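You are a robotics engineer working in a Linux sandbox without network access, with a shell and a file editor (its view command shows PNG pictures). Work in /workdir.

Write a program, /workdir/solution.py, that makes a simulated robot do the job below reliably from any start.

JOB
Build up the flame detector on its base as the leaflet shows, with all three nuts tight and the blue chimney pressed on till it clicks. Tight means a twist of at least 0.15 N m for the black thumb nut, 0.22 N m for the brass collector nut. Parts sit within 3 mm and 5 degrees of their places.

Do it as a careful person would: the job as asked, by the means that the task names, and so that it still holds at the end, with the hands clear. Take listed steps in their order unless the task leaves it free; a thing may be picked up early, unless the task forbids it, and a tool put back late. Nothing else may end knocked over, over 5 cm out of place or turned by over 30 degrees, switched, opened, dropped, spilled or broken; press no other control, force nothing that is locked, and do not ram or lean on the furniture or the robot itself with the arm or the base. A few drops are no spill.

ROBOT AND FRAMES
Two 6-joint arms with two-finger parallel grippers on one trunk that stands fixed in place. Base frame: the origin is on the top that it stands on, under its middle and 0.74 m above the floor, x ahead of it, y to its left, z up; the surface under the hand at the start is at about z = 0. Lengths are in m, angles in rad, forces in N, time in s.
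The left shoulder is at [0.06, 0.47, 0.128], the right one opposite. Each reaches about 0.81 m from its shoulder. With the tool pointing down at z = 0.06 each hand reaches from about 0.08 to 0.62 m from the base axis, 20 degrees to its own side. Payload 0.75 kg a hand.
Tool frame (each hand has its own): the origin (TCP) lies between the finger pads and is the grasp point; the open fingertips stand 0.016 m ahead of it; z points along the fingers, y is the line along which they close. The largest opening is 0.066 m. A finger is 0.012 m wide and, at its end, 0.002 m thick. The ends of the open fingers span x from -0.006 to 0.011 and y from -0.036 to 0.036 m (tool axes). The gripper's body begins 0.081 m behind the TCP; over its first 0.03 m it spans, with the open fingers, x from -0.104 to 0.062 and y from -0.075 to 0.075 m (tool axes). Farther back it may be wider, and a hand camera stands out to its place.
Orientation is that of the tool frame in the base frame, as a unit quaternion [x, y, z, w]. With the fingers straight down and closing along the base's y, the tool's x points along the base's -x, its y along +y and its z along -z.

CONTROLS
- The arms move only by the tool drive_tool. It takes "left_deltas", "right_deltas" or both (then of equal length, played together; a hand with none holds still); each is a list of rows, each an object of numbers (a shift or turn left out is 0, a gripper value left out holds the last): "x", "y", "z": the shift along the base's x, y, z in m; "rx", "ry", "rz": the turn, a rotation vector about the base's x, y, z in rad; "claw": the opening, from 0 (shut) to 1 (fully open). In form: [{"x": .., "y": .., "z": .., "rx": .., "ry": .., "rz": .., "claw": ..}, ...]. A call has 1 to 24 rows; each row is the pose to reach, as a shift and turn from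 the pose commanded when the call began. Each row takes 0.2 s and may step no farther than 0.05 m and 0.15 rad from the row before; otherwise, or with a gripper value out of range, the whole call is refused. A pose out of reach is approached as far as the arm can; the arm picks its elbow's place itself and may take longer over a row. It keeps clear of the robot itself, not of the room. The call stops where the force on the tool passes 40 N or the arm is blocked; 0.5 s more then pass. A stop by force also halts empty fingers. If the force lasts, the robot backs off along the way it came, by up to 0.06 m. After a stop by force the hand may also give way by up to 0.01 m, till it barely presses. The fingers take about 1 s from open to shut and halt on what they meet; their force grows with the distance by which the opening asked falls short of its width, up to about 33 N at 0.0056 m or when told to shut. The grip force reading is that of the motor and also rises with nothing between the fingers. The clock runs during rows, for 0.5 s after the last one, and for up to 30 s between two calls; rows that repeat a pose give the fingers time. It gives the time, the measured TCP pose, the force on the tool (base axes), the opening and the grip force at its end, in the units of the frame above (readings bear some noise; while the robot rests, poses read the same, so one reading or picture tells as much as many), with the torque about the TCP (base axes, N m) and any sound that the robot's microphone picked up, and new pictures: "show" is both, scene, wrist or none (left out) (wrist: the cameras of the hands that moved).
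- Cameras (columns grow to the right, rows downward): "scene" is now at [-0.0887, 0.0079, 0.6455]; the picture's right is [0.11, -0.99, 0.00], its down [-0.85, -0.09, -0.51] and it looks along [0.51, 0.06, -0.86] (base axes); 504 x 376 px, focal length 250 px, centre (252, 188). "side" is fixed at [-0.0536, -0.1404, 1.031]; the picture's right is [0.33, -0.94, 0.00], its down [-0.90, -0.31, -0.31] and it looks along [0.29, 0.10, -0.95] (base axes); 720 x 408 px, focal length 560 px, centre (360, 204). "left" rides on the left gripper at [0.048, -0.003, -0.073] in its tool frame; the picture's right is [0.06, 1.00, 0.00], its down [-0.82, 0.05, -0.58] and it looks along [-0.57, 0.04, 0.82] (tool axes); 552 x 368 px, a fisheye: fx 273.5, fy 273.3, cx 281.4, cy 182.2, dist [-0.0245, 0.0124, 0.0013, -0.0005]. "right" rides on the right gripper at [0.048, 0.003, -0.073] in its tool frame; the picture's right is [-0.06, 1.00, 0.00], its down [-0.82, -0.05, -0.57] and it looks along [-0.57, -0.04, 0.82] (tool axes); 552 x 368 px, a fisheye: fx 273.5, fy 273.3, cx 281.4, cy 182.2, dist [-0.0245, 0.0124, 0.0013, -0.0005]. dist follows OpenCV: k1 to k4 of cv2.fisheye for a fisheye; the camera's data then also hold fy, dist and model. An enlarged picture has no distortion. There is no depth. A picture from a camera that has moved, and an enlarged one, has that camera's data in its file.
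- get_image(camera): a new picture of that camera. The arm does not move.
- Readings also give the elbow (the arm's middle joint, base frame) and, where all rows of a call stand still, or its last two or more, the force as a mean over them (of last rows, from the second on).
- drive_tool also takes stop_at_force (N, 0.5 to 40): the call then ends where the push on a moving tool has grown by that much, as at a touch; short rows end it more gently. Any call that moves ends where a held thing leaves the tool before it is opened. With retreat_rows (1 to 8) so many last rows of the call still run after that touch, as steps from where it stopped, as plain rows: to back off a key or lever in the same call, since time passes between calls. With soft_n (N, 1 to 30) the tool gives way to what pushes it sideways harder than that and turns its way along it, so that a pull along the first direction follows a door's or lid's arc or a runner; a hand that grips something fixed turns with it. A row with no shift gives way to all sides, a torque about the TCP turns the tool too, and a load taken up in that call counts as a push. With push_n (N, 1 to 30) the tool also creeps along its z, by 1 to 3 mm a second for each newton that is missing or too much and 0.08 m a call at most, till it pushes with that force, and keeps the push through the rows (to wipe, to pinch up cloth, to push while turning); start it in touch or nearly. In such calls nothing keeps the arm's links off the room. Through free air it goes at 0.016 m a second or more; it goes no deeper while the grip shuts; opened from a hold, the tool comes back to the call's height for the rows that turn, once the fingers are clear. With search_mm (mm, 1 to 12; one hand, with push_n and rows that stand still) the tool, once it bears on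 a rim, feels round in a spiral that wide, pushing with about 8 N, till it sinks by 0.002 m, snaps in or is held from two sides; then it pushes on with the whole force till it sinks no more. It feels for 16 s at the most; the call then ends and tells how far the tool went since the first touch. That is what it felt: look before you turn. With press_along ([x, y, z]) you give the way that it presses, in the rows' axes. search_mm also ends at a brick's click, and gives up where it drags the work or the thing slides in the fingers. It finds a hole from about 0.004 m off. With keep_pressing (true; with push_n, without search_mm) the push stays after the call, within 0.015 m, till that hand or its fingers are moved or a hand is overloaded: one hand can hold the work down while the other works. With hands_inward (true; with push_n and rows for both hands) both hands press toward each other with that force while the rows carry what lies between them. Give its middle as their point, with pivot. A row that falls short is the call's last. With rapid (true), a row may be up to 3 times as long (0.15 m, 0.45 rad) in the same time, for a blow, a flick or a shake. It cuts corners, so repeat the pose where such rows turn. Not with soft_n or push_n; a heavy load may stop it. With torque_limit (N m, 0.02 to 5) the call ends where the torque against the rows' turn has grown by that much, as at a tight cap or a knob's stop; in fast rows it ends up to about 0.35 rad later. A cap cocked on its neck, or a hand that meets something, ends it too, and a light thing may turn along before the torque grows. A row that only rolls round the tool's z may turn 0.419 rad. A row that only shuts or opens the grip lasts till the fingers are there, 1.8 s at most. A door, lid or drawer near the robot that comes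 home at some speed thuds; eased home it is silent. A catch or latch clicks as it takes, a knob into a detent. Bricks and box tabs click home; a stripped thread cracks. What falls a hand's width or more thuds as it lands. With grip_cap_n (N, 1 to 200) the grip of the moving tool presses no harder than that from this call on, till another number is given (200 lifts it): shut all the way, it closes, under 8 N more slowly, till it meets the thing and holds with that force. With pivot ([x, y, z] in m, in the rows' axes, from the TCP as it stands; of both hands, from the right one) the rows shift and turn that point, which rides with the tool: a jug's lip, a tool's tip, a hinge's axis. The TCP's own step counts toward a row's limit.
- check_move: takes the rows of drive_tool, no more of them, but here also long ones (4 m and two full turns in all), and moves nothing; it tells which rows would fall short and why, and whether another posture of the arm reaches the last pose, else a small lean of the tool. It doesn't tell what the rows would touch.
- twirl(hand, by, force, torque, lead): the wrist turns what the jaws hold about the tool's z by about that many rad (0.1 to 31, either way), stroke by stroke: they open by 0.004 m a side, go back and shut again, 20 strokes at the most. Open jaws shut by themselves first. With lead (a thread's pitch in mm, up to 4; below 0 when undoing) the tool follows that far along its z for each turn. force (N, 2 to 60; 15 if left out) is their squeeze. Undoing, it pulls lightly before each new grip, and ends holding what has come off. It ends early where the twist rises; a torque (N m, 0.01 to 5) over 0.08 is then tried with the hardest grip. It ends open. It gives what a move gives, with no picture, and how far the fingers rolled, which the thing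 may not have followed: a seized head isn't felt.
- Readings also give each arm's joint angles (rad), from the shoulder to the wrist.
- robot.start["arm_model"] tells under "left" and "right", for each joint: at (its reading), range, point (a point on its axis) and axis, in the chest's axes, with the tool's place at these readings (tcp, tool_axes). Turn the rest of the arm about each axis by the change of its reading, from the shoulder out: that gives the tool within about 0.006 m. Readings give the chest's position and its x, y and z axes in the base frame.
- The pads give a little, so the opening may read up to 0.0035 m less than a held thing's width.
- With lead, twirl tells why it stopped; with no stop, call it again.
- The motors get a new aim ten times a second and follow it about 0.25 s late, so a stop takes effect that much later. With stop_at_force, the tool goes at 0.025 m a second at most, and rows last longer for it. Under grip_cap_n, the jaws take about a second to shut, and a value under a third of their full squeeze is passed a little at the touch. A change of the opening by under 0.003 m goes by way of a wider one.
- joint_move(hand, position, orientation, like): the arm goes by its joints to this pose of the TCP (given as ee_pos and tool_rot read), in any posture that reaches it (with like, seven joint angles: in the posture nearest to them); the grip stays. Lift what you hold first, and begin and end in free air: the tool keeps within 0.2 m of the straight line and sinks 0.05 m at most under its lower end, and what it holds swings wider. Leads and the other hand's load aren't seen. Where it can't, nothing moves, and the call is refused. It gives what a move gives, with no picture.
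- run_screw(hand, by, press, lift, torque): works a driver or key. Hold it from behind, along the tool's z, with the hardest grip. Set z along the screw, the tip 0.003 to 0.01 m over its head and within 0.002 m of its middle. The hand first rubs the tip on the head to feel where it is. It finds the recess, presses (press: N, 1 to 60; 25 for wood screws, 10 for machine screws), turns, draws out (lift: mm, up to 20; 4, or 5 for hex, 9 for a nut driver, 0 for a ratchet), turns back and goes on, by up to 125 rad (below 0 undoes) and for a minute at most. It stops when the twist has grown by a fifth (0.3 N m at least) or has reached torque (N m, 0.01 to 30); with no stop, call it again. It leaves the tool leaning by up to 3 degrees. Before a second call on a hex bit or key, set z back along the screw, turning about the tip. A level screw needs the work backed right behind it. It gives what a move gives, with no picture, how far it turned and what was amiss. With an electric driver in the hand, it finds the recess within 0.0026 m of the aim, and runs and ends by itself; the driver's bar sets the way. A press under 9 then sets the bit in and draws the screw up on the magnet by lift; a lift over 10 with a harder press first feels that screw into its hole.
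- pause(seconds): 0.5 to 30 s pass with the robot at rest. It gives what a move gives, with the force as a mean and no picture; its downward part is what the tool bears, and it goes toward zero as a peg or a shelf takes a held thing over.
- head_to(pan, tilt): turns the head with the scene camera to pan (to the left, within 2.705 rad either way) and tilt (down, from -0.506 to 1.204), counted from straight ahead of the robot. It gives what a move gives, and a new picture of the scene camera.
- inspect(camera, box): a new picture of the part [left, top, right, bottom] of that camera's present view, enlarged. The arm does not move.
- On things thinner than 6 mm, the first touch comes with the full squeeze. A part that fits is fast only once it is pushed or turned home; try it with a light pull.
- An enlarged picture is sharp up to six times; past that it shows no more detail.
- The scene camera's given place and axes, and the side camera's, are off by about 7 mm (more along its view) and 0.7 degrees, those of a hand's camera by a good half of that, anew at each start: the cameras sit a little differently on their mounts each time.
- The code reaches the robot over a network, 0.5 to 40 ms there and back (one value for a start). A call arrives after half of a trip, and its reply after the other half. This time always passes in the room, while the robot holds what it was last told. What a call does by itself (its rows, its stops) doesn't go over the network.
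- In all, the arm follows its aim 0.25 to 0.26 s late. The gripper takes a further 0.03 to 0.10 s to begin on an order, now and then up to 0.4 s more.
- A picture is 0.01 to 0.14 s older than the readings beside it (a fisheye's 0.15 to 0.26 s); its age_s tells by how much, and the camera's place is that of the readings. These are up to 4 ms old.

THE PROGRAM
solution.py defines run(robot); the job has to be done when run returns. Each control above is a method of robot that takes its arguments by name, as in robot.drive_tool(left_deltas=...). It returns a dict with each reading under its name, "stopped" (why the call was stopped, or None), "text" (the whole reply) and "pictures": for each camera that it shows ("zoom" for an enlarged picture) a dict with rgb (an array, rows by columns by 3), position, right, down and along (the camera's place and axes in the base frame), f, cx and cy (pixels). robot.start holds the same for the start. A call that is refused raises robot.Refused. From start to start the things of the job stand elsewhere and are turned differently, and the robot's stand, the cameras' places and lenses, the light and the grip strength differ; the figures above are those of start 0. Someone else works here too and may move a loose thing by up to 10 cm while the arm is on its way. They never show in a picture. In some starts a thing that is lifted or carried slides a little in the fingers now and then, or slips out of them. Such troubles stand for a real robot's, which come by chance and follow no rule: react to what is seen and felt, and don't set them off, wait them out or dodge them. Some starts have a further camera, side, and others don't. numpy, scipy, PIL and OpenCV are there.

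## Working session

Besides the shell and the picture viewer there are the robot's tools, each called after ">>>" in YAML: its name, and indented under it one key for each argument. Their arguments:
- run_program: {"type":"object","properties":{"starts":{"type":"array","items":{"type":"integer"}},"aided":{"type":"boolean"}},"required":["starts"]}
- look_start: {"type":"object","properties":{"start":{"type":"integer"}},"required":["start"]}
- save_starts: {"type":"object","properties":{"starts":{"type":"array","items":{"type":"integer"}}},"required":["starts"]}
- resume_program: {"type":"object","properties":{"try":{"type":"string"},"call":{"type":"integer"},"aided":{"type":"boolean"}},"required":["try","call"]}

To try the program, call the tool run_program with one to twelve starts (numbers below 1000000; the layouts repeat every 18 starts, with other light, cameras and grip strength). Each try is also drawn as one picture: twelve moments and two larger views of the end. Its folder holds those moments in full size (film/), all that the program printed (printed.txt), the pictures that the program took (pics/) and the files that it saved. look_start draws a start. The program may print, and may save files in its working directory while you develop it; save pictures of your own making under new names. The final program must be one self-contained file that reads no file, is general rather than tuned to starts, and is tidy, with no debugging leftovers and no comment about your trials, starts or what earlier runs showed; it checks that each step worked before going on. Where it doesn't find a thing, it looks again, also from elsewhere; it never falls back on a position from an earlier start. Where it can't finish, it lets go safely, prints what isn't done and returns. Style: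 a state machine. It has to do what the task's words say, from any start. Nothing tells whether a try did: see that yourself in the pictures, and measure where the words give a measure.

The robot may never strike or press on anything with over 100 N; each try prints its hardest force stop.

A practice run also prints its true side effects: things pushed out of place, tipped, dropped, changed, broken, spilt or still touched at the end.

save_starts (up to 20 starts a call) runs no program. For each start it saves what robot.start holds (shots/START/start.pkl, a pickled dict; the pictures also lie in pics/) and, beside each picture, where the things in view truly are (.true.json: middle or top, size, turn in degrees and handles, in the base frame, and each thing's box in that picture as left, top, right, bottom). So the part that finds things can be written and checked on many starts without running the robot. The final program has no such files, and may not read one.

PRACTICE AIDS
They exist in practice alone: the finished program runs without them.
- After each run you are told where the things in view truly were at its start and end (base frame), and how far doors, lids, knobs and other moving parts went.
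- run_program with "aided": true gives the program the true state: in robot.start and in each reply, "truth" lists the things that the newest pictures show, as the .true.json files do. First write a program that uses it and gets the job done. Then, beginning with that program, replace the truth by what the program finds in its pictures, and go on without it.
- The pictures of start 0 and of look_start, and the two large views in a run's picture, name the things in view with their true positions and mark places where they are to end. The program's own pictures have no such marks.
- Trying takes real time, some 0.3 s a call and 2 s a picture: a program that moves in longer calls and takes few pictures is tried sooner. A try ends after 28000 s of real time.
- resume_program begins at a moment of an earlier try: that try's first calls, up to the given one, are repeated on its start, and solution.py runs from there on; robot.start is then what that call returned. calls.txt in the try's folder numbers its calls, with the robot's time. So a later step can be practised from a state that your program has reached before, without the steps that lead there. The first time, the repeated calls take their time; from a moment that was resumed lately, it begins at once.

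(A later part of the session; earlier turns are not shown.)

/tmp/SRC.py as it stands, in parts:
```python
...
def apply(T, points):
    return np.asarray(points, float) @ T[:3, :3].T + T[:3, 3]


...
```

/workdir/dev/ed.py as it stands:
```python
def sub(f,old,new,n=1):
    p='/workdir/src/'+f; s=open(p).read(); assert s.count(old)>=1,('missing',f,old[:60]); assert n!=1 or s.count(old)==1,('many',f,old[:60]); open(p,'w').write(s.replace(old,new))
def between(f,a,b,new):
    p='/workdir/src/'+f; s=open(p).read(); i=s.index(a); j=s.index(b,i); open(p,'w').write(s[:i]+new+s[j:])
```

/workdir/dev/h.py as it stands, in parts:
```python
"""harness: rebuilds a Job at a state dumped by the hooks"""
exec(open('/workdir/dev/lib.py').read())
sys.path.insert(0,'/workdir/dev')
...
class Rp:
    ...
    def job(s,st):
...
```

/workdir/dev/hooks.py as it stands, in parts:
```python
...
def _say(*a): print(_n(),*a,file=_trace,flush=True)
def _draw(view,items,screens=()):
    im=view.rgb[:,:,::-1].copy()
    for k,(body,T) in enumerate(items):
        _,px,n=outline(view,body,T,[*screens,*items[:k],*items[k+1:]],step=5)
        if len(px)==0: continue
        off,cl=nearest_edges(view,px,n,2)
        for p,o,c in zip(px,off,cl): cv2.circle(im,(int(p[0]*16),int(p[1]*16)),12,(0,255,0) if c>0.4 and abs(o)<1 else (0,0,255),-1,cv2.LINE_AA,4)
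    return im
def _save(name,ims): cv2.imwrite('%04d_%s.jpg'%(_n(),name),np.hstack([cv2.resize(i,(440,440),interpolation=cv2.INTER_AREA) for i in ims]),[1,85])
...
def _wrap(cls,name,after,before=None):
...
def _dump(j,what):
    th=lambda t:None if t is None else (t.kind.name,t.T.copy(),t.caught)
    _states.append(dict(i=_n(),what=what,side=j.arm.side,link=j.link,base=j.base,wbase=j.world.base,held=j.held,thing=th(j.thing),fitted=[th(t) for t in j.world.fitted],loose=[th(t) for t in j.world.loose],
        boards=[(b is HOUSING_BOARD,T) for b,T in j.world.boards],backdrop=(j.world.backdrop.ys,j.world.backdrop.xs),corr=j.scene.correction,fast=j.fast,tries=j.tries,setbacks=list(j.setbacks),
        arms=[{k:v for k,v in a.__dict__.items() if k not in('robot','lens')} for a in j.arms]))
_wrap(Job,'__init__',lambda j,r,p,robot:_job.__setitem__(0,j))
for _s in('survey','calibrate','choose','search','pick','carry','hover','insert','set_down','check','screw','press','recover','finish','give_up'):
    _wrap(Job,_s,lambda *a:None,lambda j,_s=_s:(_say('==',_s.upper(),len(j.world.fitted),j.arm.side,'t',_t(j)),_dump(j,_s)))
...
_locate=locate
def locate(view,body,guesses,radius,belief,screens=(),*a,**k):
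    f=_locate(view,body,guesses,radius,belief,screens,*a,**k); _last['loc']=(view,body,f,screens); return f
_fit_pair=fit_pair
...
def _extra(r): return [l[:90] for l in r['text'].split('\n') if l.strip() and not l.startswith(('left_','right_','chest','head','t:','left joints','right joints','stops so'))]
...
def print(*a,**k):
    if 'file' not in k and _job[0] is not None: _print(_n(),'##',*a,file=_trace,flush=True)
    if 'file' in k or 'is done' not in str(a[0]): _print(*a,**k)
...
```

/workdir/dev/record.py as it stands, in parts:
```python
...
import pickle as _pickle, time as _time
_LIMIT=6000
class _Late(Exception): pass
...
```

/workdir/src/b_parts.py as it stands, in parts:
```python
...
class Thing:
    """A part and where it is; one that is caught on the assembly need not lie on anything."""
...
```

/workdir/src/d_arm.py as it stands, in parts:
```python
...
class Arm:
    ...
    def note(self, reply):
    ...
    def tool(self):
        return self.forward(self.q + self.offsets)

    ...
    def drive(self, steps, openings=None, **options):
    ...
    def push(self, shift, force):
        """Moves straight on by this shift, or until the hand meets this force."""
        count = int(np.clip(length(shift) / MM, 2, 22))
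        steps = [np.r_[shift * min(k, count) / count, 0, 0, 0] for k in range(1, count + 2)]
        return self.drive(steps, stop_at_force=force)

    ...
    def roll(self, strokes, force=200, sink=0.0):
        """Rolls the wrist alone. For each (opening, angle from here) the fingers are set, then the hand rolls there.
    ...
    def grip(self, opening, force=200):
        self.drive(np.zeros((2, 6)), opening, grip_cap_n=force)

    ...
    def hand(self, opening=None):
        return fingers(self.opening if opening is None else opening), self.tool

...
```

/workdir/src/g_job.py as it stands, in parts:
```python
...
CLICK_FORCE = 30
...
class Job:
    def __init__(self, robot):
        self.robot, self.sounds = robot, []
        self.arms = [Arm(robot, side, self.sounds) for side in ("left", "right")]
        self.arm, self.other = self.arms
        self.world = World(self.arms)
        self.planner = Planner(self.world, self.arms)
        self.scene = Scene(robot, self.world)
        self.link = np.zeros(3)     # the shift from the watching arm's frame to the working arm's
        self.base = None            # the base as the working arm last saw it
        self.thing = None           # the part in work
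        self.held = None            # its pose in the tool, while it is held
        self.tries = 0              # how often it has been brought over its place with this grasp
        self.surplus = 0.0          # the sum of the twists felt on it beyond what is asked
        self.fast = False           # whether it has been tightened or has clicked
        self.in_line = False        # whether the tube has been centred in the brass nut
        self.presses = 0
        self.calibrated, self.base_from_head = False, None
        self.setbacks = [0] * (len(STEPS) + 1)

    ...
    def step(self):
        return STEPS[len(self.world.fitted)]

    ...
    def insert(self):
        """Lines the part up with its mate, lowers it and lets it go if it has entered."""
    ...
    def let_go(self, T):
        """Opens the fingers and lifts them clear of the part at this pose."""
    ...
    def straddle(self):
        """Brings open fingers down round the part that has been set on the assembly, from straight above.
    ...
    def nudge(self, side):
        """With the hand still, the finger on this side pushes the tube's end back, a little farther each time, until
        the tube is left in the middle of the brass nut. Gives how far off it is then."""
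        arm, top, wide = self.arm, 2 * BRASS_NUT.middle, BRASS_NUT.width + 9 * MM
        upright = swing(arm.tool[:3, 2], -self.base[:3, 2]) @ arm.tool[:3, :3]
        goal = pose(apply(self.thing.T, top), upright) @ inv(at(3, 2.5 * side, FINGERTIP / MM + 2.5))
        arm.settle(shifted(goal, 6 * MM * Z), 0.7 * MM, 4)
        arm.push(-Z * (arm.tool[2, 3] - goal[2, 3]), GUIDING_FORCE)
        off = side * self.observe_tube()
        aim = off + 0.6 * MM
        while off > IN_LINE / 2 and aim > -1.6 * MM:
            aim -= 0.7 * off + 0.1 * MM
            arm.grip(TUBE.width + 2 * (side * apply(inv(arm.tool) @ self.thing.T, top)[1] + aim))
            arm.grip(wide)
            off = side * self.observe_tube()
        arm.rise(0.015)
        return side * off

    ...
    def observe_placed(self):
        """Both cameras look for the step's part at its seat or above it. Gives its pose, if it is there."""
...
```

```bash
cd /workdir && python3 - <<'E'
import sys; sys.path.insert(0,'/workdir/dev')
from ed import *
sub('g_job.py','''        self.fast = False           # whether it has been tightened or has clicked
        self.in_line = False        # whether the tube has been centred in the brass nut
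        self.presses = 0
''','''        self.fast = False           # whether it has been tightened
        self.in_line = False        # whether the tube has been centred in the brass nut
        self.presses = 0            # how often the chimney has been pressed on
''')
p='/workdir/dev/hooks.py'; s=open(p).read()
s=s.replace("'screw','press',","'screw','centre','loosen','press',")
s=s.replace("tries=j.tries,","tries=j.tries,in_line=j.in_line,")
s=s.replace("f=_locate(view,body,guesses,radius,belief,screens,*a,**k); _last['loc']","f=_locate(view,body,guesses,radius,belief,screens,*a,**k); _last['loc0']=_last.get('loc'); _last['loc']")
s+='''def _tubed(j,r,p):
    v,b,f,sc=_last['loc']; n=_last['loc0'][2]; _save('tube',[_draw(v,[(BRASS_NUT.body,n.T),(b,f.T)],[j.arm.hand()])])
    e=(inv(n.T)@f.T)[:3,3]; w=n.T[:3,:3]@(e*[1,1,0]); a=j.arm
    _say('  tube off %.2f'%(r/MM),'raw y %.2f x %.2f'%(w@a.tool[:3,1]/MM,w@a.tool[:3,0]/MM),'xy',(w[:2]/MM).round(2).tolist(),'above %.1f'%(e[2]/MM-34),'sup %.2f %.2f'%(n.support,f.support),'top in tool',apply(inv(a.tool)@n.T,34*MM*Z)/MM)
_wrap(Job,'observe_tube',_tubed,lambda j:_dump(j,'observe_tube'))
_wrap(Arm,'grip',lambda a,r,p,o,force=200:(a.opening<22*MM and _job[0].step.clamps or _extra(a.robot.log[-1][2])) and _say('  grip %.2f'%(o/MM),'w %.1f g %.1f'%(a.opening/MM,a.squeeze),_extra(a.robot.log[-1][2])))
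'''
open(p,'w').write(s)
E
cat > dev/x_centre.py <<'E'


# ---- dev only: experiment with a tube left off-centre on purpose ----
_X={}
_obs_tube,_centre,_press=Job.observe_tube,Job.centre,Job.press
def _mode(j): return _X.setdefault('mode',(0,1,2,0,2)[int(abs(j.robot.start['pictures']['scene']['rgb'].sum()))%5])
def observe_tube(j):
    off=_obs_tube(j)
    if _mode(j) and not _X.get('done'): off-=_X.setdefault('bias',0.7*MM*j.arm.tool[:3,1])@j.arm.tool[:3,1]
    return off
def centre(j):
    print('MODE',_mode(j),_X.get('done')); r=_centre(j); _X['done']=True; return r
def press(j):
    r=_press(j); print('clicked',j.clicked,j.sounds)
    if _mode(j)==1 and not j.clicked and not _X.get('crept'):
        _X['crept']=True
        for k in range(3):
            j.straddle(); arm=j.arm; arm.grip(0)
            for _ in range(8):
                if j.clicked and arm.force[2]>12 or arm.force[2]>CLICK_FORCE: break
                arm.push(-5*MM*Z,CLICK_FORCE)
            for _ in range((1,3,0)[k]): arm.note(j.robot.pause(seconds=30))
            for _ in range(5*(k==2)): arm.roll([(0,0.4),(0,-0.4),(0,0)])
            arm.drive([np.r_[0.3*MM*max(0.0,arm.force[2])*Z,0,0,0]]*2)
            j.let_go(j.thing.T); print('creep',k,j.clicked,j.sounds)
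            if j.clicked: break
    return r
Job.observe_tube,Job.centre,Job.press=observe_tube,centre,press
E
cat > dev/t_centre.py <<'E'
exec(open('/workdir/dev/h.py').read())
np.set_printoptions(precision=2)
for run in sys.argv[1:]:
    R=Rp(run); P=[s for s in R.states if s['what']=='observe_placed' and len(s['fitted'])==8]; out=[]
    for st in (P[0],P[1],P[-1]):
        j=R.job(st); j.thing=Thing(BRASS_NUT,j.observe_placed()); t=time.time(); out.append(round(j.observe_tube()/MM,2))
    print(run,out,round(time.time()-t,2))
# dry run of the new states
R=Rp(run); j=R.job(P[1]); last=[r for n,k,r in R.LOG[:P[1]['i']+1] if n=='drive_tool'][-1]
R.drive_tool=lambda **k:last; R.joint_move=lambda **k:last
j.thing=Thing(BRASS_NUT,j.observe_placed()); j.arm.settle=lambda *a,**k:None
g=j.arm.grip; j.arm.grip=lambda *a:(print('grip',a),g(*a))
print(j.centre().__name__)
E
python3 dev/t_centre.py 017_start{36,37,38,39,46} 2>&1 | tail -40
```

```text
grip (0.047,)
grip (np.float64(0.0030655588031786862),)
grip (0.047,)
grip (np.float64(0.008510208816546122),)
grip (0.047,)
grip (np.float64(0.007423083138445871),)
grip (0.047,)
grip (np.float64(0.006335436621126903),)
grip (0.047,)
grip (np.float64(0.005248008562597148),)
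grip (0.047,)
grip (np.float64(0.004160301340102691),)
grip (0.047,)
grip (np.float64(0.0030728433274729156),)
grip (0.047,)
grip (np.float64(0.008510617640400965),)
grip (0.047,)
grip (np.float64(0.0074212868751738145),)
grip (0.047,)
grip (np.float64(0.006331885726427607),)
grip (0.047,)
grip (np.float64(0.005242476100850007),)
grip (0.047,)
grip (np.float64(0.004153183130261372),)
grip (0.047,)
grip (np.float64(0.0030634655941384602),)
grip (0.047,)
grip (np.float64(0.008510398279649393),)
grip (0.047,)
grip (np.float64(0.007422875309485101),)
grip (0.047,)
grip (np.float64(0.006335307533628549),)
grip (0.047,)
grip (np.float64(0.005247800233292034),)
grip (0.047,)
grip (np.float64(0.00415979065989922),)
grip (0.047,)
grip (np.float64(0.0030722841487885195),)
grip (0.047,)
screw
```

```bash
cd /workdir && python3 - <<'E'
import sys; sys.path.insert(0,'/workdir/dev')
from ed import *
sub('g_job.py','arm.grip(TUBE.width + 2 * (side * apply(inv(arm.tool) @ self.thing.T, top)[1] + aim))','arm.grip(TUBE.width + 2 * max(0.0, side * apply(inv(arm.tool) @ self.thing.T, top)[1] + aim))')
E
python3 dev/t_centre.py 017_start{36,37,38,39,46} 2>&1 | head -6; sed -i 's/_LIMIT=6000/_LIMIT=6500/' dev/record.py; dev/build.sh dev/x_centre.py
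```

```text
017_start36 [np.float64(0.06), np.float64(-0.17), np.float64(-0.05)] 0.12
017_start37 [np.float64(-0.16), np.float64(-0.17), np.float64(-0.43)] 0.13
017_start38 [np.float64(-0.19), np.float64(-0.39), np.float64(-0.48)] 0.12
017_start39 [np.float64(0.29), np.float64(0.63), np.float64(0.78)] 0.12
017_start46 [np.float64(0.62), np.float64(-0.63), np.float64(-0.38)] 0.12
grip (0.012,)
2497 solution.py
```

>>> run_program:
  starts: [49,50,51,53,56,58,60,62,64]
  aided: true

```text
start 49: the program ran to its end; ended at 1834 s after 880 calls; force stops 0; side effects: none; picture: runs/019_start49/film.png
truly, at the start (base frame, m): flame jet middle [0.244, 0.289, 0.03], turned -74.0 degrees; red gasket middle [0.237, 0.367, 0.019], turned -91.0 degrees; detector housing middle [0.341, 0.334, 0.036], turned 177.0 degrees; white insulator middle [0.129, -0.328, 0.006], turned 98.0 degrees; collector tube middle [0.205, -0.398, 0.033], turned -126.0 degrees; white insulator middle [0.307, -0.343, 0.006], turned -111.0 degrees; black thumb nut middle [0.358, 0.069, 0.007], turned 138.0 degrees; black thumb nut middle [0.304, -0.063, 0.011], turned -2.0 degrees; brass collector nut middle [0.356, -0.211, 0.022], turned -7.0 degrees; blue chimney middle [0.374, -0.118, 0.014], turned -23.0 degrees; collector board middle [0.26, -0.19, 0.016], turned -90.0 degrees; detector leaflet middle [0.541, -0.172, 0.133], turned -95.0 degrees; detector base middle [0.255, 0.06, 0.03], turned -90.0 degrees; housing board middle [0.272, 0.328, 0.013], turned -91.0 degrees; teal t-shirt middle [0.558, 0.241, 0.054]; white laundry tub middle [0.56, 0.23, 0.038], turned -90.0 degrees
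truly, at the end (base frame, m): flame jet middle [0.255, 0.06, 0.052], turned -90.0 degrees; red gasket middle [0.254, 0.06, 0.045], turned -90.0 degrees; detector housing middle [0.253, 0.06, 0.072], turned -90.0 degrees; white insulator middle [0.255, 0.061, 0.114], turned -66.0 degrees; collector tube middle [0.255, 0.061, 0.1], turned 179.0 degrees; white insulator middle [0.255, 0.06, 0.1], turned 30.0 degrees; black thumb nut middle [0.263, 0.012, 0.059], turned 24.0 degrees; black thumb nut middle [0.262, 0.108, 0.059], turned -77.0 degrees; brass collector nut middle [0.255, 0.06, 0.107], turned 22.0 degrees; blue chimney middle [0.255, 0.06, 0.138], turned -23.0 degrees; housing board middle [0.272, 0.328, 0.013], turned -91.0 degrees; collector board middle [0.26, -0.19, 0.016], turned -90.0 degrees; teal t-shirt middle [0.558, 0.241, 0.054]; detector leaflet middle [0.541, -0.172, 0.133], turned -95.0 degrees; white laundry tub middle [0.56, 0.23, 0.038], turned -90.0 degrees; detector base middle [0.254, 0.06, 0.03], turned -90.0 degrees
MODE 1 None
clicked False ['snap', 'pop']
creep 0 False ['snap', 'pop', 'snap', 'pop']
creep 1 True ['snap', 'pop', 'snap', 'pop', 'snap']
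The flame detector is built up.
calls 881 wall 4923 cpu 396

start 50: the program ran to its end; ended at 1446 s after 707 calls; force stops 0; side effects: none; picture: runs/019_start50/film.png
truly, at the start (base frame, m): flame jet middle [0.176, 0.256, 0.02], turned -46.0 degrees; red gasket middle [0.224, 0.348, 0.019], turned -90.0 degrees; detector housing middle [0.334, 0.217, 0.036], turned 175.0 degrees; white insulator middle [0.366, -0.078, 0.006], turned 118.0 degrees; collector tube middle [0.087, -0.151, 0.033], turned 117.0 degrees; white insulator middle [0.149, -0.059, 0.006], turned -162.0 degrees; black thumb nut middle [0.366, 0.122, 0.007], turned 91.0 degrees; black thumb nut middle [0.185, 0.135, 0.007], turned 96.0 degrees; brass collector nut middle [0.147, -0.223, 0.017], turned 156.0 degrees; blue chimney middle [0.229, -0.043, 0.011], turned -4.0 degrees; teal t-shirt middle [0.558, 0.241, 0.054]; collector board middle [0.26, -0.19, 0.016], turned -90.0 degrees; detector leaflet middle [0.539, -0.176, 0.133], turned -80.0 degrees; white laundry tub middle [0.56, 0.23, 0.038], turned -90.0 degrees; detector base middle [0.255, 0.06, 0.03], turned -90.0 degrees; housing board middle [0.26, 0.31, 0.013], turned -90.0 degrees
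truly, at the end (base frame, m): red gasket middle [0.255, 0.062, 0.045], turned -90.0 degrees; detector housing middle [0.253, 0.061, 0.072], turned -90.0 degrees; white insulator middle [0.255, 0.062, 0.114], turned 164.0 degrees; collector tube middle [0.255, 0.061, 0.1], turned 116.0 degrees; white insulator middle [0.255, 0.061, 0.1], turned -120.0 degrees; black thumb nut middle [0.262, 0.109, 0.059], turned 84.0 degrees; black thumb nut middle [0.263, 0.013, 0.059], turned -14.0 degrees; brass collector nut middle [0.255, 0.061, 0.107], turned 176.0 degrees; blue chimney middle [0.091, 0.121, 0.014], turned -89.0 degrees; housing board middle [0.26, 0.31, 0.013], turned -90.0 degrees; collector board middle [0.26, -0.19, 0.016], turned -90.0 degrees; teal t-shirt middle [0.558, 0.241, 0.054]; detector leaflet middle [0.539, -0.176, 0.133], turned -80.0 degrees; white laundry tub middle [0.56, 0.23, 0.038], turned -90.0 degrees; detector base middle [0.255, 0.061, 0.03], turned -90.0 degrees
MODE 2 None
clicked False ['snap', 'pop']
clicked False ['snap', 'pop', 'snap', 'pop']
The blue chimney does not sit right.
The brass collector nut does not come loose.
Not done: blue chimney
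calls 708 wall 3335 cpu 322

start 51: the program ran to its end; ended at 1554 s after 669 calls; force stops 0; side effects: none; picture: runs/019_start51/film.png
truly, at the start (base frame, m): flame jet middle [0.165, -0.104, 0.02], turned -15.0 degrees; red gasket middle [0.219, 0.244, 0.019], turned -91.0 degrees; detector housing middle [0.326, 0.163, 0.036], turned -61.0 degrees; white insulator middle [0.201, -0.155, 0.006], turned 120.0 degrees; collector tube middle [0.134, -0.031, 0.033], turned -129.0 degrees; white insulator middle [0.303, -0.267, 0.016], turned 158.0 degrees; black thumb nut middle [0.274, -0.216, 0.017], turned -111.0 degrees; black thumb nut middle [0.337, -0.026, 0.007], turned -26.0 degrees; brass collector nut middle [0.148, -0.323, 0.018], turned 97.0 degrees; blue chimney middle [0.233, -0.347, 0.024], turned -101.0 degrees; detector leaflet middle [0.543, -0.264, 0.133], turned -105.0 degrees; collector board middle [0.26, -0.29, 0.016], turned -90.0 degrees; housing board middle [0.254, 0.206, 0.013], turned -91.0 degrees; detector base middle [0.255, -0.04, 0.03], turned -90.0 degrees; teal t-shirt middle [0.558, 0.141, 0.054]; white laundry tub middle [0.56, 0.13, 0.038], turned -90.0 degrees
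truly, at the end (base frame, m): flame jet middle [0.255, -0.04, 0.052], turned -69.0 degrees; red gasket middle [0.265, 0.005, 0.067], turned -86.0 degrees; detector housing middle [0.326, 0.163, 0.036], turned -61.0 degrees; white insulator middle [0.201, -0.155, 0.006], turned 120.0 degrees; collector tube middle [0.134, -0.031, 0.033], turned -129.0 degrees; white insulator middle [0.303, -0.267, 0.016], turned 158.0 degrees; black thumb nut middle [0.274, -0.216, 0.017], turned -111.0 degrees; black thumb nut middle [0.337, -0.026, 0.007], turned -26.0 degrees; brass collector nut middle [0.148, -0.323, 0.018], turned 97.0 degrees; blue chimney middle [0.233, -0.347, 0.024], turned -101.0 degrees; collector board middle [0.26, -0.29, 0.016], turned -90.0 degrees; housing board middle [0.254, 0.206, 0.013], turned -91.0 degrees; detector leaflet middle [0.543, -0.264, 0.133], turned -105.0 degrees
Step 2: the left hand does not get to its place.
The red gasket is not in its place.
No red gasket is to be seen.
No red gasket is to be seen.
No red gasket is to be seen.
No red gasket is to be seen.
No red gasket is to be seen.
No red gasket is to be seen.
No red gasket is to be seen.
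No red gasket is to be seen.
No red gasket is to be seen.
No red gasket is to be seen.
No red gasket is to be seen.
No red gasket is to be seen.
No red gasket is to be seen.
Not done: red gasket, detector housing, black thumb nut, black thumb nut, white insulator, collector tube, white insulator, brass collector nut, blue chimney
calls 670 wall 2514 cpu 281

start 53: the program ran to its end; ended at 1447 s after 709 calls; force stops 0; side effects: none; picture: runs/019_start53/film.png
truly, at the start (base frame, m): flame jet middle [0.148, 0.333, 0.02], turned -17.0 degrees; red gasket middle [0.224, 0.348, 0.019], turned -90.0 degrees; detector housing middle [0.142, 0.19, 0.032], turned -120.0 degrees; white insulator middle [0.169, -0.186, 0.006], turned 71.0 degrees; collector tube middle [0.348, 0.152, 0.033], turned 40.0 degrees; white insulator middle [0.227, -0.132, 0.016], turned -6.0 degrees; black thumb nut middle [0.169, 0.038, 0.007], turned 46.0 degrees; black thumb nut middle [0.348, 0.035, 0.007], turned -32.0 degrees; brass collector nut middle [0.363, -0.133, 0.022], turned 94.0 degrees; blue chimney middle [0.167, -0.012, 0.014], turned 28.0 degrees; detector base middle [0.255, 0.06, 0.03], turned -90.0 degrees; housing board middle [0.26, 0.31, 0.013], turned -90.0 degrees; collector board middle [0.264, -0.204, 0.016], turned -88.0 degrees; teal t-shirt middle [0.558, 0.241, 0.054]; detector leaflet middle [0.557, -0.152, 0.133], turned -94.0 degrees; white laundry tub middle [0.56, 0.23, 0.038], turned -90.0 degrees
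truly, at the end (base frame, m): flame jet middle [0.254, 0.06, 0.052], turned -32.0 degrees; red gasket middle [0.255, 0.06, 0.045], turned -91.0 degrees; detector housing middle [0.253, 0.061, 0.072], turned -91.0 degrees; white insulator middle [0.255, 0.06, 0.1], turned -78.0 degrees; collector tube middle [0.255, 0.061, 0.1], turned 10.0 degrees; white insulator middle [0.255, 0.061, 0.114], turned 25.0 degrees; black thumb nut middle [0.261, 0.012, 0.059], turned 129.0 degrees; black thumb nut middle [0.263, 0.108, 0.059], turned -115.0 degrees; brass collector nut middle [0.255, 0.061, 0.107], turned 159.0 degrees; blue chimney middle [0.255, 0.061, 0.138], turned 26.0 degrees; housing board middle [0.26, 0.31, 0.013], turned -90.0 degrees; collector board middle [0.264, -0.204, 0.016], turned -88.0 degrees; teal t-shirt middle [0.558, 0.241, 0.054]; white laundry tub middle [0.56, 0.23, 0.038], turned -90.0 degrees; detector base middle [0.254, 0.06, 0.03], turned -91.0 degrees; detector leaflet middle [0.557, -0.152, 0.133], turned -94.0 degrees
Step 3: the part slipped out of the fingers.
Step 3: the part slipped out of the fingers.
MODE 0 None
clicked True ['snap']
The flame detector is built up.
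calls 710 wall 3256 cpu 291

start 56: the program ran to its end; ended at 1593 s after 863 calls; force stops 0; side effects: none; picture: runs/019_start56/film.png
truly, at the start (base frame, m): flame jet middle [0.336, 0.107, 0.02], turned -70.0 degrees; red gasket middle [0.221, 0.35, 0.019], turned -82.0 degrees; detector housing middle [0.353, 0.442, 0.03], turned 103.0 degrees; white insulator middle [0.07, -0.218, 0.006], turned 37.0 degrees; collector tube middle [0.129, -0.039, 0.033], turned 30.0 degrees; white insulator middle [0.141, -0.337, 0.006], turned 73.0 degrees; black thumb nut middle [0.388, 0.004, 0.007], turned 172.0 degrees; black thumb nut middle [0.169, -0.055, 0.007], turned 176.0 degrees; brass collector nut middle [0.135, -0.183, 0.017], turned -74.0 degrees; blue chimney middle [0.352, -0.202, 0.014], turned 96.0 degrees; detector base middle [0.255, 0.06, 0.03], turned -90.0 degrees; collector board middle [0.26, -0.19, 0.016], turned -90.0 degrees; detector leaflet middle [0.546, -0.16, 0.133], turned -83.0 degrees; housing board middle [0.262, 0.318, 0.013], turned -82.0 degrees; teal t-shirt middle [0.558, 0.241, 0.054]; white laundry tub middle [0.56, 0.23, 0.038], turned -90.0 degrees
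truly, at the end (base frame, m): flame jet middle [0.253, 0.061, 0.052], turned -152.0 degrees; red gasket middle [0.254, 0.061, 0.045], turned -91.0 degrees; detector housing middle [0.252, 0.061, 0.072], turned -91.0 degrees; white insulator middle [0.254, 0.061, 0.1], turned -112.0 degrees; collector tube middle [0.254, 0.062, 0.1], turned 72.0 degrees; white insulator middle [0.254, 0.062, 0.114], turned -51.0 degrees; black thumb nut middle [0.263, 0.109, 0.059], turned 80.0 degrees; black thumb nut middle [0.261, 0.013, 0.059], turned 103.0 degrees; brass collector nut middle [0.254, 0.061, 0.107], turned -154.0 degrees; blue chimney middle [0.254, 0.061, 0.138], turned -180.0 degrees; housing board middle [0.262, 0.318, 0.013], turned -82.0 degrees; collector board middle [0.259, -0.19, 0.016], turned -90.0 degrees; teal t-shirt middle [0.558, 0.241, 0.054]; white laundry tub middle [0.56, 0.23, 0.038], turned -90.0 degrees; detector base middle [0.254, 0.061, 0.03], turned -91.0 degrees; detector leaflet middle [0.546, -0.16, 0.133], turned -83.0 degrees
MODE 2 None
clicked True ['snap']
The flame detector is built up.
calls 864 wall 3929 cpu 313

start 58: the program ran to its end; ended at 1596 s after 787 calls; force stops 0; side effects: none; picture: runs/019_start58/film.png
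truly, at the start (base frame, m): flame jet middle [0.37, -0.068, 0.02], turned -60.0 degrees; red gasket middle [0.224, 0.348, 0.019], turned -90.0 degrees; detector housing middle [0.335, 0.273, 0.036], turned 44.0 degrees; white insulator middle [0.27, -0.346, 0.006], turned 155.0 degrees; collector tube middle [0.133, -0.039, 0.033], turned 59.0 degrees; white insulator middle [0.248, -0.153, 0.016], turned -171.0 degrees; black thumb nut middle [0.187, -0.233, 0.017], turned -84.0 degrees; black thumb nut middle [0.35, -0.32, 0.011], turned -157.0 degrees; brass collector nut middle [0.187, -0.139, 0.027], turned 45.0 degrees; blue chimney middle [0.126, -0.189, 0.014], turned -5.0 degrees; detector leaflet middle [0.527, -0.178, 0.133], turned -101.0 degrees; detector base middle [0.255, 0.06, 0.03], turned -90.0 degrees; collector board middle [0.26, -0.19, 0.016], turned -90.0 degrees; housing board middle [0.26, 0.31, 0.013], turned -90.0 degrees; teal t-shirt middle [0.558, 0.241, 0.054]; white laundry tub middle [0.56, 0.23, 0.038], turned -90.0 degrees
truly, at the end (base frame, m): flame jet middle [0.254, 0.062, 0.052], turned -12.0 degrees; red gasket middle [0.255, 0.062, 0.045], turned -90.0 degrees; detector housing middle [0.252, 0.062, 0.072], turned -91.0 degrees; white insulator middle [0.255, 0.062, 0.1], turned -62.0 degrees; collector tube middle [0.255, 0.062, 0.1], turned 43.0 degrees; white insulator middle [0.255, 0.062, 0.114], turned -155.0 degrees; black thumb nut middle [0.262, 0.014, 0.059], turned -126.0 degrees; black thumb nut middle [0.262, 0.11, 0.059], turned 148.0 degrees; brass collector nut middle [0.254, 0.062, 0.107], turned -14.0 degrees; blue chimney middle [0.255, 0.062, 0.138], turned -22.0 degrees; housing board middle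 [0.26, 0.31, 0.013], turned -90.0 degrees; collector board middle [0.26, -0.19, 0.016], turned -90.0 degrees; teal t-shirt middle [0.558, 0.241, 0.054]; detector leaflet middle [0.527, -0.178, 0.133], turned -101.0 degrees; white laundry tub middle [0.56, 0.23, 0.038], turned -90.0 degrees; detector base middle [0.254, 0.062, 0.03], turned -90.0 degrees
MODE 2 None
clicked True ['snap']
The flame detector is built up.
calls 788 wall 3804 cpu 335

start 60: the program ran to its end; ended at 1593 s after 697 calls; force stops 0; side effects: none; picture: runs/019_start60/film.png
truly, at the start (base frame, m): flame jet middle [0.367, 0.123, 0.02], turned -130.0 degrees; red gasket middle [0.221, 0.304, 0.019], turned -94.0 degrees; detector housing middle [0.348, 0.264, 0.034], turned -121.0 degrees; white insulator middle [0.173, -0.204, 0.012], turned -92.0 degrees; collector tube middle [0.069, -0.288, 0.033], turned -148.0 degrees; white insulator middle [0.366, -0.157, 0.006], turned 155.0 degrees; black thumb nut middle [0.336, -0.097, 0.007], turned 178.0 degrees; black thumb nut middle [0.273, -0.229, 0.017], turned 141.0 degrees; brass collector nut middle [0.328, -0.369, 0.022], turned 15.0 degrees; blue chimney middle [0.24, -0.389, 0.011], turned -2.0 degrees; detector base middle [0.255, 0.01, 0.03], turned -90.0 degrees; housing board middle [0.254, 0.264, 0.013], turned -94.0 degrees; teal t-shirt middle [0.558, 0.191, 0.054]; collector board middle [0.26, -0.24, 0.016], turned -90.0 degrees; white laundry tub middle [0.56, 0.18, 0.038], turned -90.0 degrees; detector leaflet middle [0.554, -0.199, 0.133], turned -100.0 degrees
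truly, at the end (base frame, m): flame jet middle [0.254, 0.009, 0.052], turned -91.0 degrees; red gasket middle [0.255, 0.01, 0.045], turned -91.0 degrees; detector housing middle [0.253, 0.009, 0.072], turned -91.0 degrees; white insulator middle [0.255, 0.01, 0.114], turned -111.0 degrees; collector tube middle [0.255, 0.01, 0.1], turned -139.0 degrees; white insulator middle [0.255, 0.009, 0.1], turned 179.0 degrees; black thumb nut middle [0.263, 0.057, 0.059], turned -163.0 degrees; black thumb nut middle [0.261, -0.039, 0.059], turned 87.0 degrees; brass collector nut middle [0.255, 0.009, 0.107], turned 94.0 degrees; blue chimney middle [0.255, 0.009, 0.138], turned -173.0 degrees; housing board middle [0.254, 0.264, 0.013], turned -94.0 degrees; collector board middle [0.26, -0.24, 0.016], turned -90.0 degrees; detector leaflet middle [0.554, -0.199, 0.133], turned -100.0 degrees; teal t-shirt middle [0.558, 0.191, 0.054]
MODE 1 None
clicked False ['snap', 'pop']
creep 0 False ['snap', 'pop', 'snap', 'pop']
creep 1 False ['snap', 'pop', 'snap', 'pop', 'snap', 'pop']
creep 2 True ['snap', 'pop', 'snap', 'pop', 'snap', 'pop', 'snap']
The flame detector is built up.
calls 698 wall 4084 cpu 316

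start 62: the program ran to its end; ended at 1527 s after 806 calls; force stops 0; side effects: none; picture: runs/019_start62/film.png
truly, at the start (base frame, m): flame jet middle [0.155, 0.271, 0.02], turned 76.0 degrees; red gasket middle [0.224, 0.348, 0.019], turned -90.0 degrees; detector housing middle [0.149, 0.158, 0.026], turned 90.0 degrees; white insulator middle [0.058, -0.164, 0.006], turned 101.0 degrees; collector tube middle [0.184, -0.38, 0.033], turned -36.0 degrees; white insulator middle [0.136, -0.255, 0.006], turned -126.0 degrees; black thumb nut middle [0.392, 0.017, 0.007], turned 14.0 degrees; black thumb nut middle [0.209, -0.069, 0.007], turned 170.0 degrees; brass collector nut middle [0.375, -0.084, 0.019], turned 96.0 degrees; blue chimney middle [0.198, -0.322, 0.014], turned -13.0 degrees; detector base middle [0.255, 0.06, 0.03], turned -90.0 degrees; detector leaflet middle [0.532, -0.131, 0.133], turned -86.0 degrees; collector board middle [0.26, -0.19, 0.016], turned -90.0 degrees; housing board middle [0.26, 0.31, 0.013], turned -90.0 degrees; teal t-shirt middle [0.558, 0.241, 0.054]; white laundry tub middle [0.56, 0.23, 0.038], turned -90.0 degrees
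truly, at the end (base frame, m): flame jet middle [0.254, 0.061, 0.052], turned 90.0 degrees; red gasket middle [0.254, 0.061, 0.045], turned -90.0 degrees; detector housing middle [0.252, 0.062, 0.072], turned -91.0 degrees; white insulator middle [0.254, 0.062, 0.114], turned 113.0 degrees; collector tube middle [0.254, 0.062, 0.1], turned -134.0 degrees; white insulator middle [0.254, 0.062, 0.1], turned 29.0 degrees; black thumb nut middle [0.261, 0.013, 0.059], turned 86.0 degrees; black thumb nut middle [0.262, 0.109, 0.059], turned 173.0 degrees; brass collector nut middle [0.254, 0.062, 0.107], turned 20.0 degrees; blue chimney middle [0.254, 0.062, 0.138], turned 137.0 degrees; housing board middle [0.26, 0.31, 0.013], turned -90.0 degrees; collector board middle [0.26, -0.19, 0.016], turned -90.0 degrees; teal t-shirt middle [0.558, 0.241, 0.054]; white laundry tub middle [0.56, 0.23, 0.038], turned -90.0 degrees; detector base middle [0.254, 0.061, 0.03], turned -90.0 degrees; detector leaflet middle [0.532, -0.131, 0.133], turned -86.0 degrees
MODE 2 None
clicked True ['snap']
The flame detector is built up.
calls 807 wall 3737 cpu 306

start 64: the program ran to its end; ended at 1504 s after 746 calls; force stops 0; side effects: none; picture: runs/019_start64/film.png
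truly, at the start (base frame, m): flame jet middle [0.379, -0.069, 0.02], turned -61.0 degrees; red gasket middle [0.231, 0.24, 0.019], turned -89.0 degrees; detector housing middle [0.343, 0.254, 0.036], turned -76.0 degrees; white insulator middle [0.188, -0.396, 0.016], turned -17.0 degrees; collector tube middle [0.237, -0.247, 0.043], turned 99.0 degrees; white insulator middle [0.363, -0.425, 0.006], turned -129.0 degrees; black thumb nut middle [0.323, -0.24, 0.017], turned 1.0 degrees; black thumb nut middle [0.151, 0.035, 0.007], turned -27.0 degrees; brass collector nut middle [0.38, 0.022, 0.017], turned 151.0 degrees; blue chimney middle [0.163, -0.205, 0.014], turned 79.0 degrees; detector base middle [0.255, -0.04, 0.03], turned -90.0 degrees; collector board middle [0.26, -0.29, 0.016], turned -90.0 degrees; housing board middle [0.267, 0.202, 0.013], turned -89.0 degrees; detector leaflet middle [0.528, -0.254, 0.133], turned -93.0 degrees; teal t-shirt middle [0.558, 0.141, 0.054]; white laundry tub middle [0.56, 0.13, 0.038], turned -90.0 degrees
truly, at the end (base frame, m): flame jet middle [0.254, -0.041, 0.052], turned -91.0 degrees; red gasket middle [0.255, -0.041, 0.045], turned -91.0 degrees; detector housing middle [0.253, -0.041, 0.072], turned -91.0 degrees; white insulator middle [0.254, -0.041, 0.114], turned 26.0 degrees; collector tube middle [0.254, -0.041, 0.1], turned 155.0 degrees; white insulator middle [0.254, -0.041, 0.1], turned -177.0 degrees; black thumb nut middle [0.261, -0.089, 0.059], turned -69.0 degrees; black thumb nut middle [0.263, 0.007, 0.059], turned -67.0 degrees; brass collector nut middle [0.255, -0.041, 0.107], turned 155.0 degrees; blue chimney middle [0.131, -0.22, 0.014], turned 138.0 degrees; collector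 board middle [0.26, -0.29, 0.016], turned -90.0 degrees; housing board middle [0.267, 0.202, 0.013], turned -89.0 degrees; detector leaflet middle [0.528, -0.254, 0.133], turned -93.0 degrees
MODE 2 None
clicked False ['snap', 'pop']
clicked False ['snap', 'pop', 'snap', 'pop']
The blue chimney does not sit right.
The brass collector nut does not come loose.
Not done: blue chimney
calls 747 wall 3427 cpu 303
```

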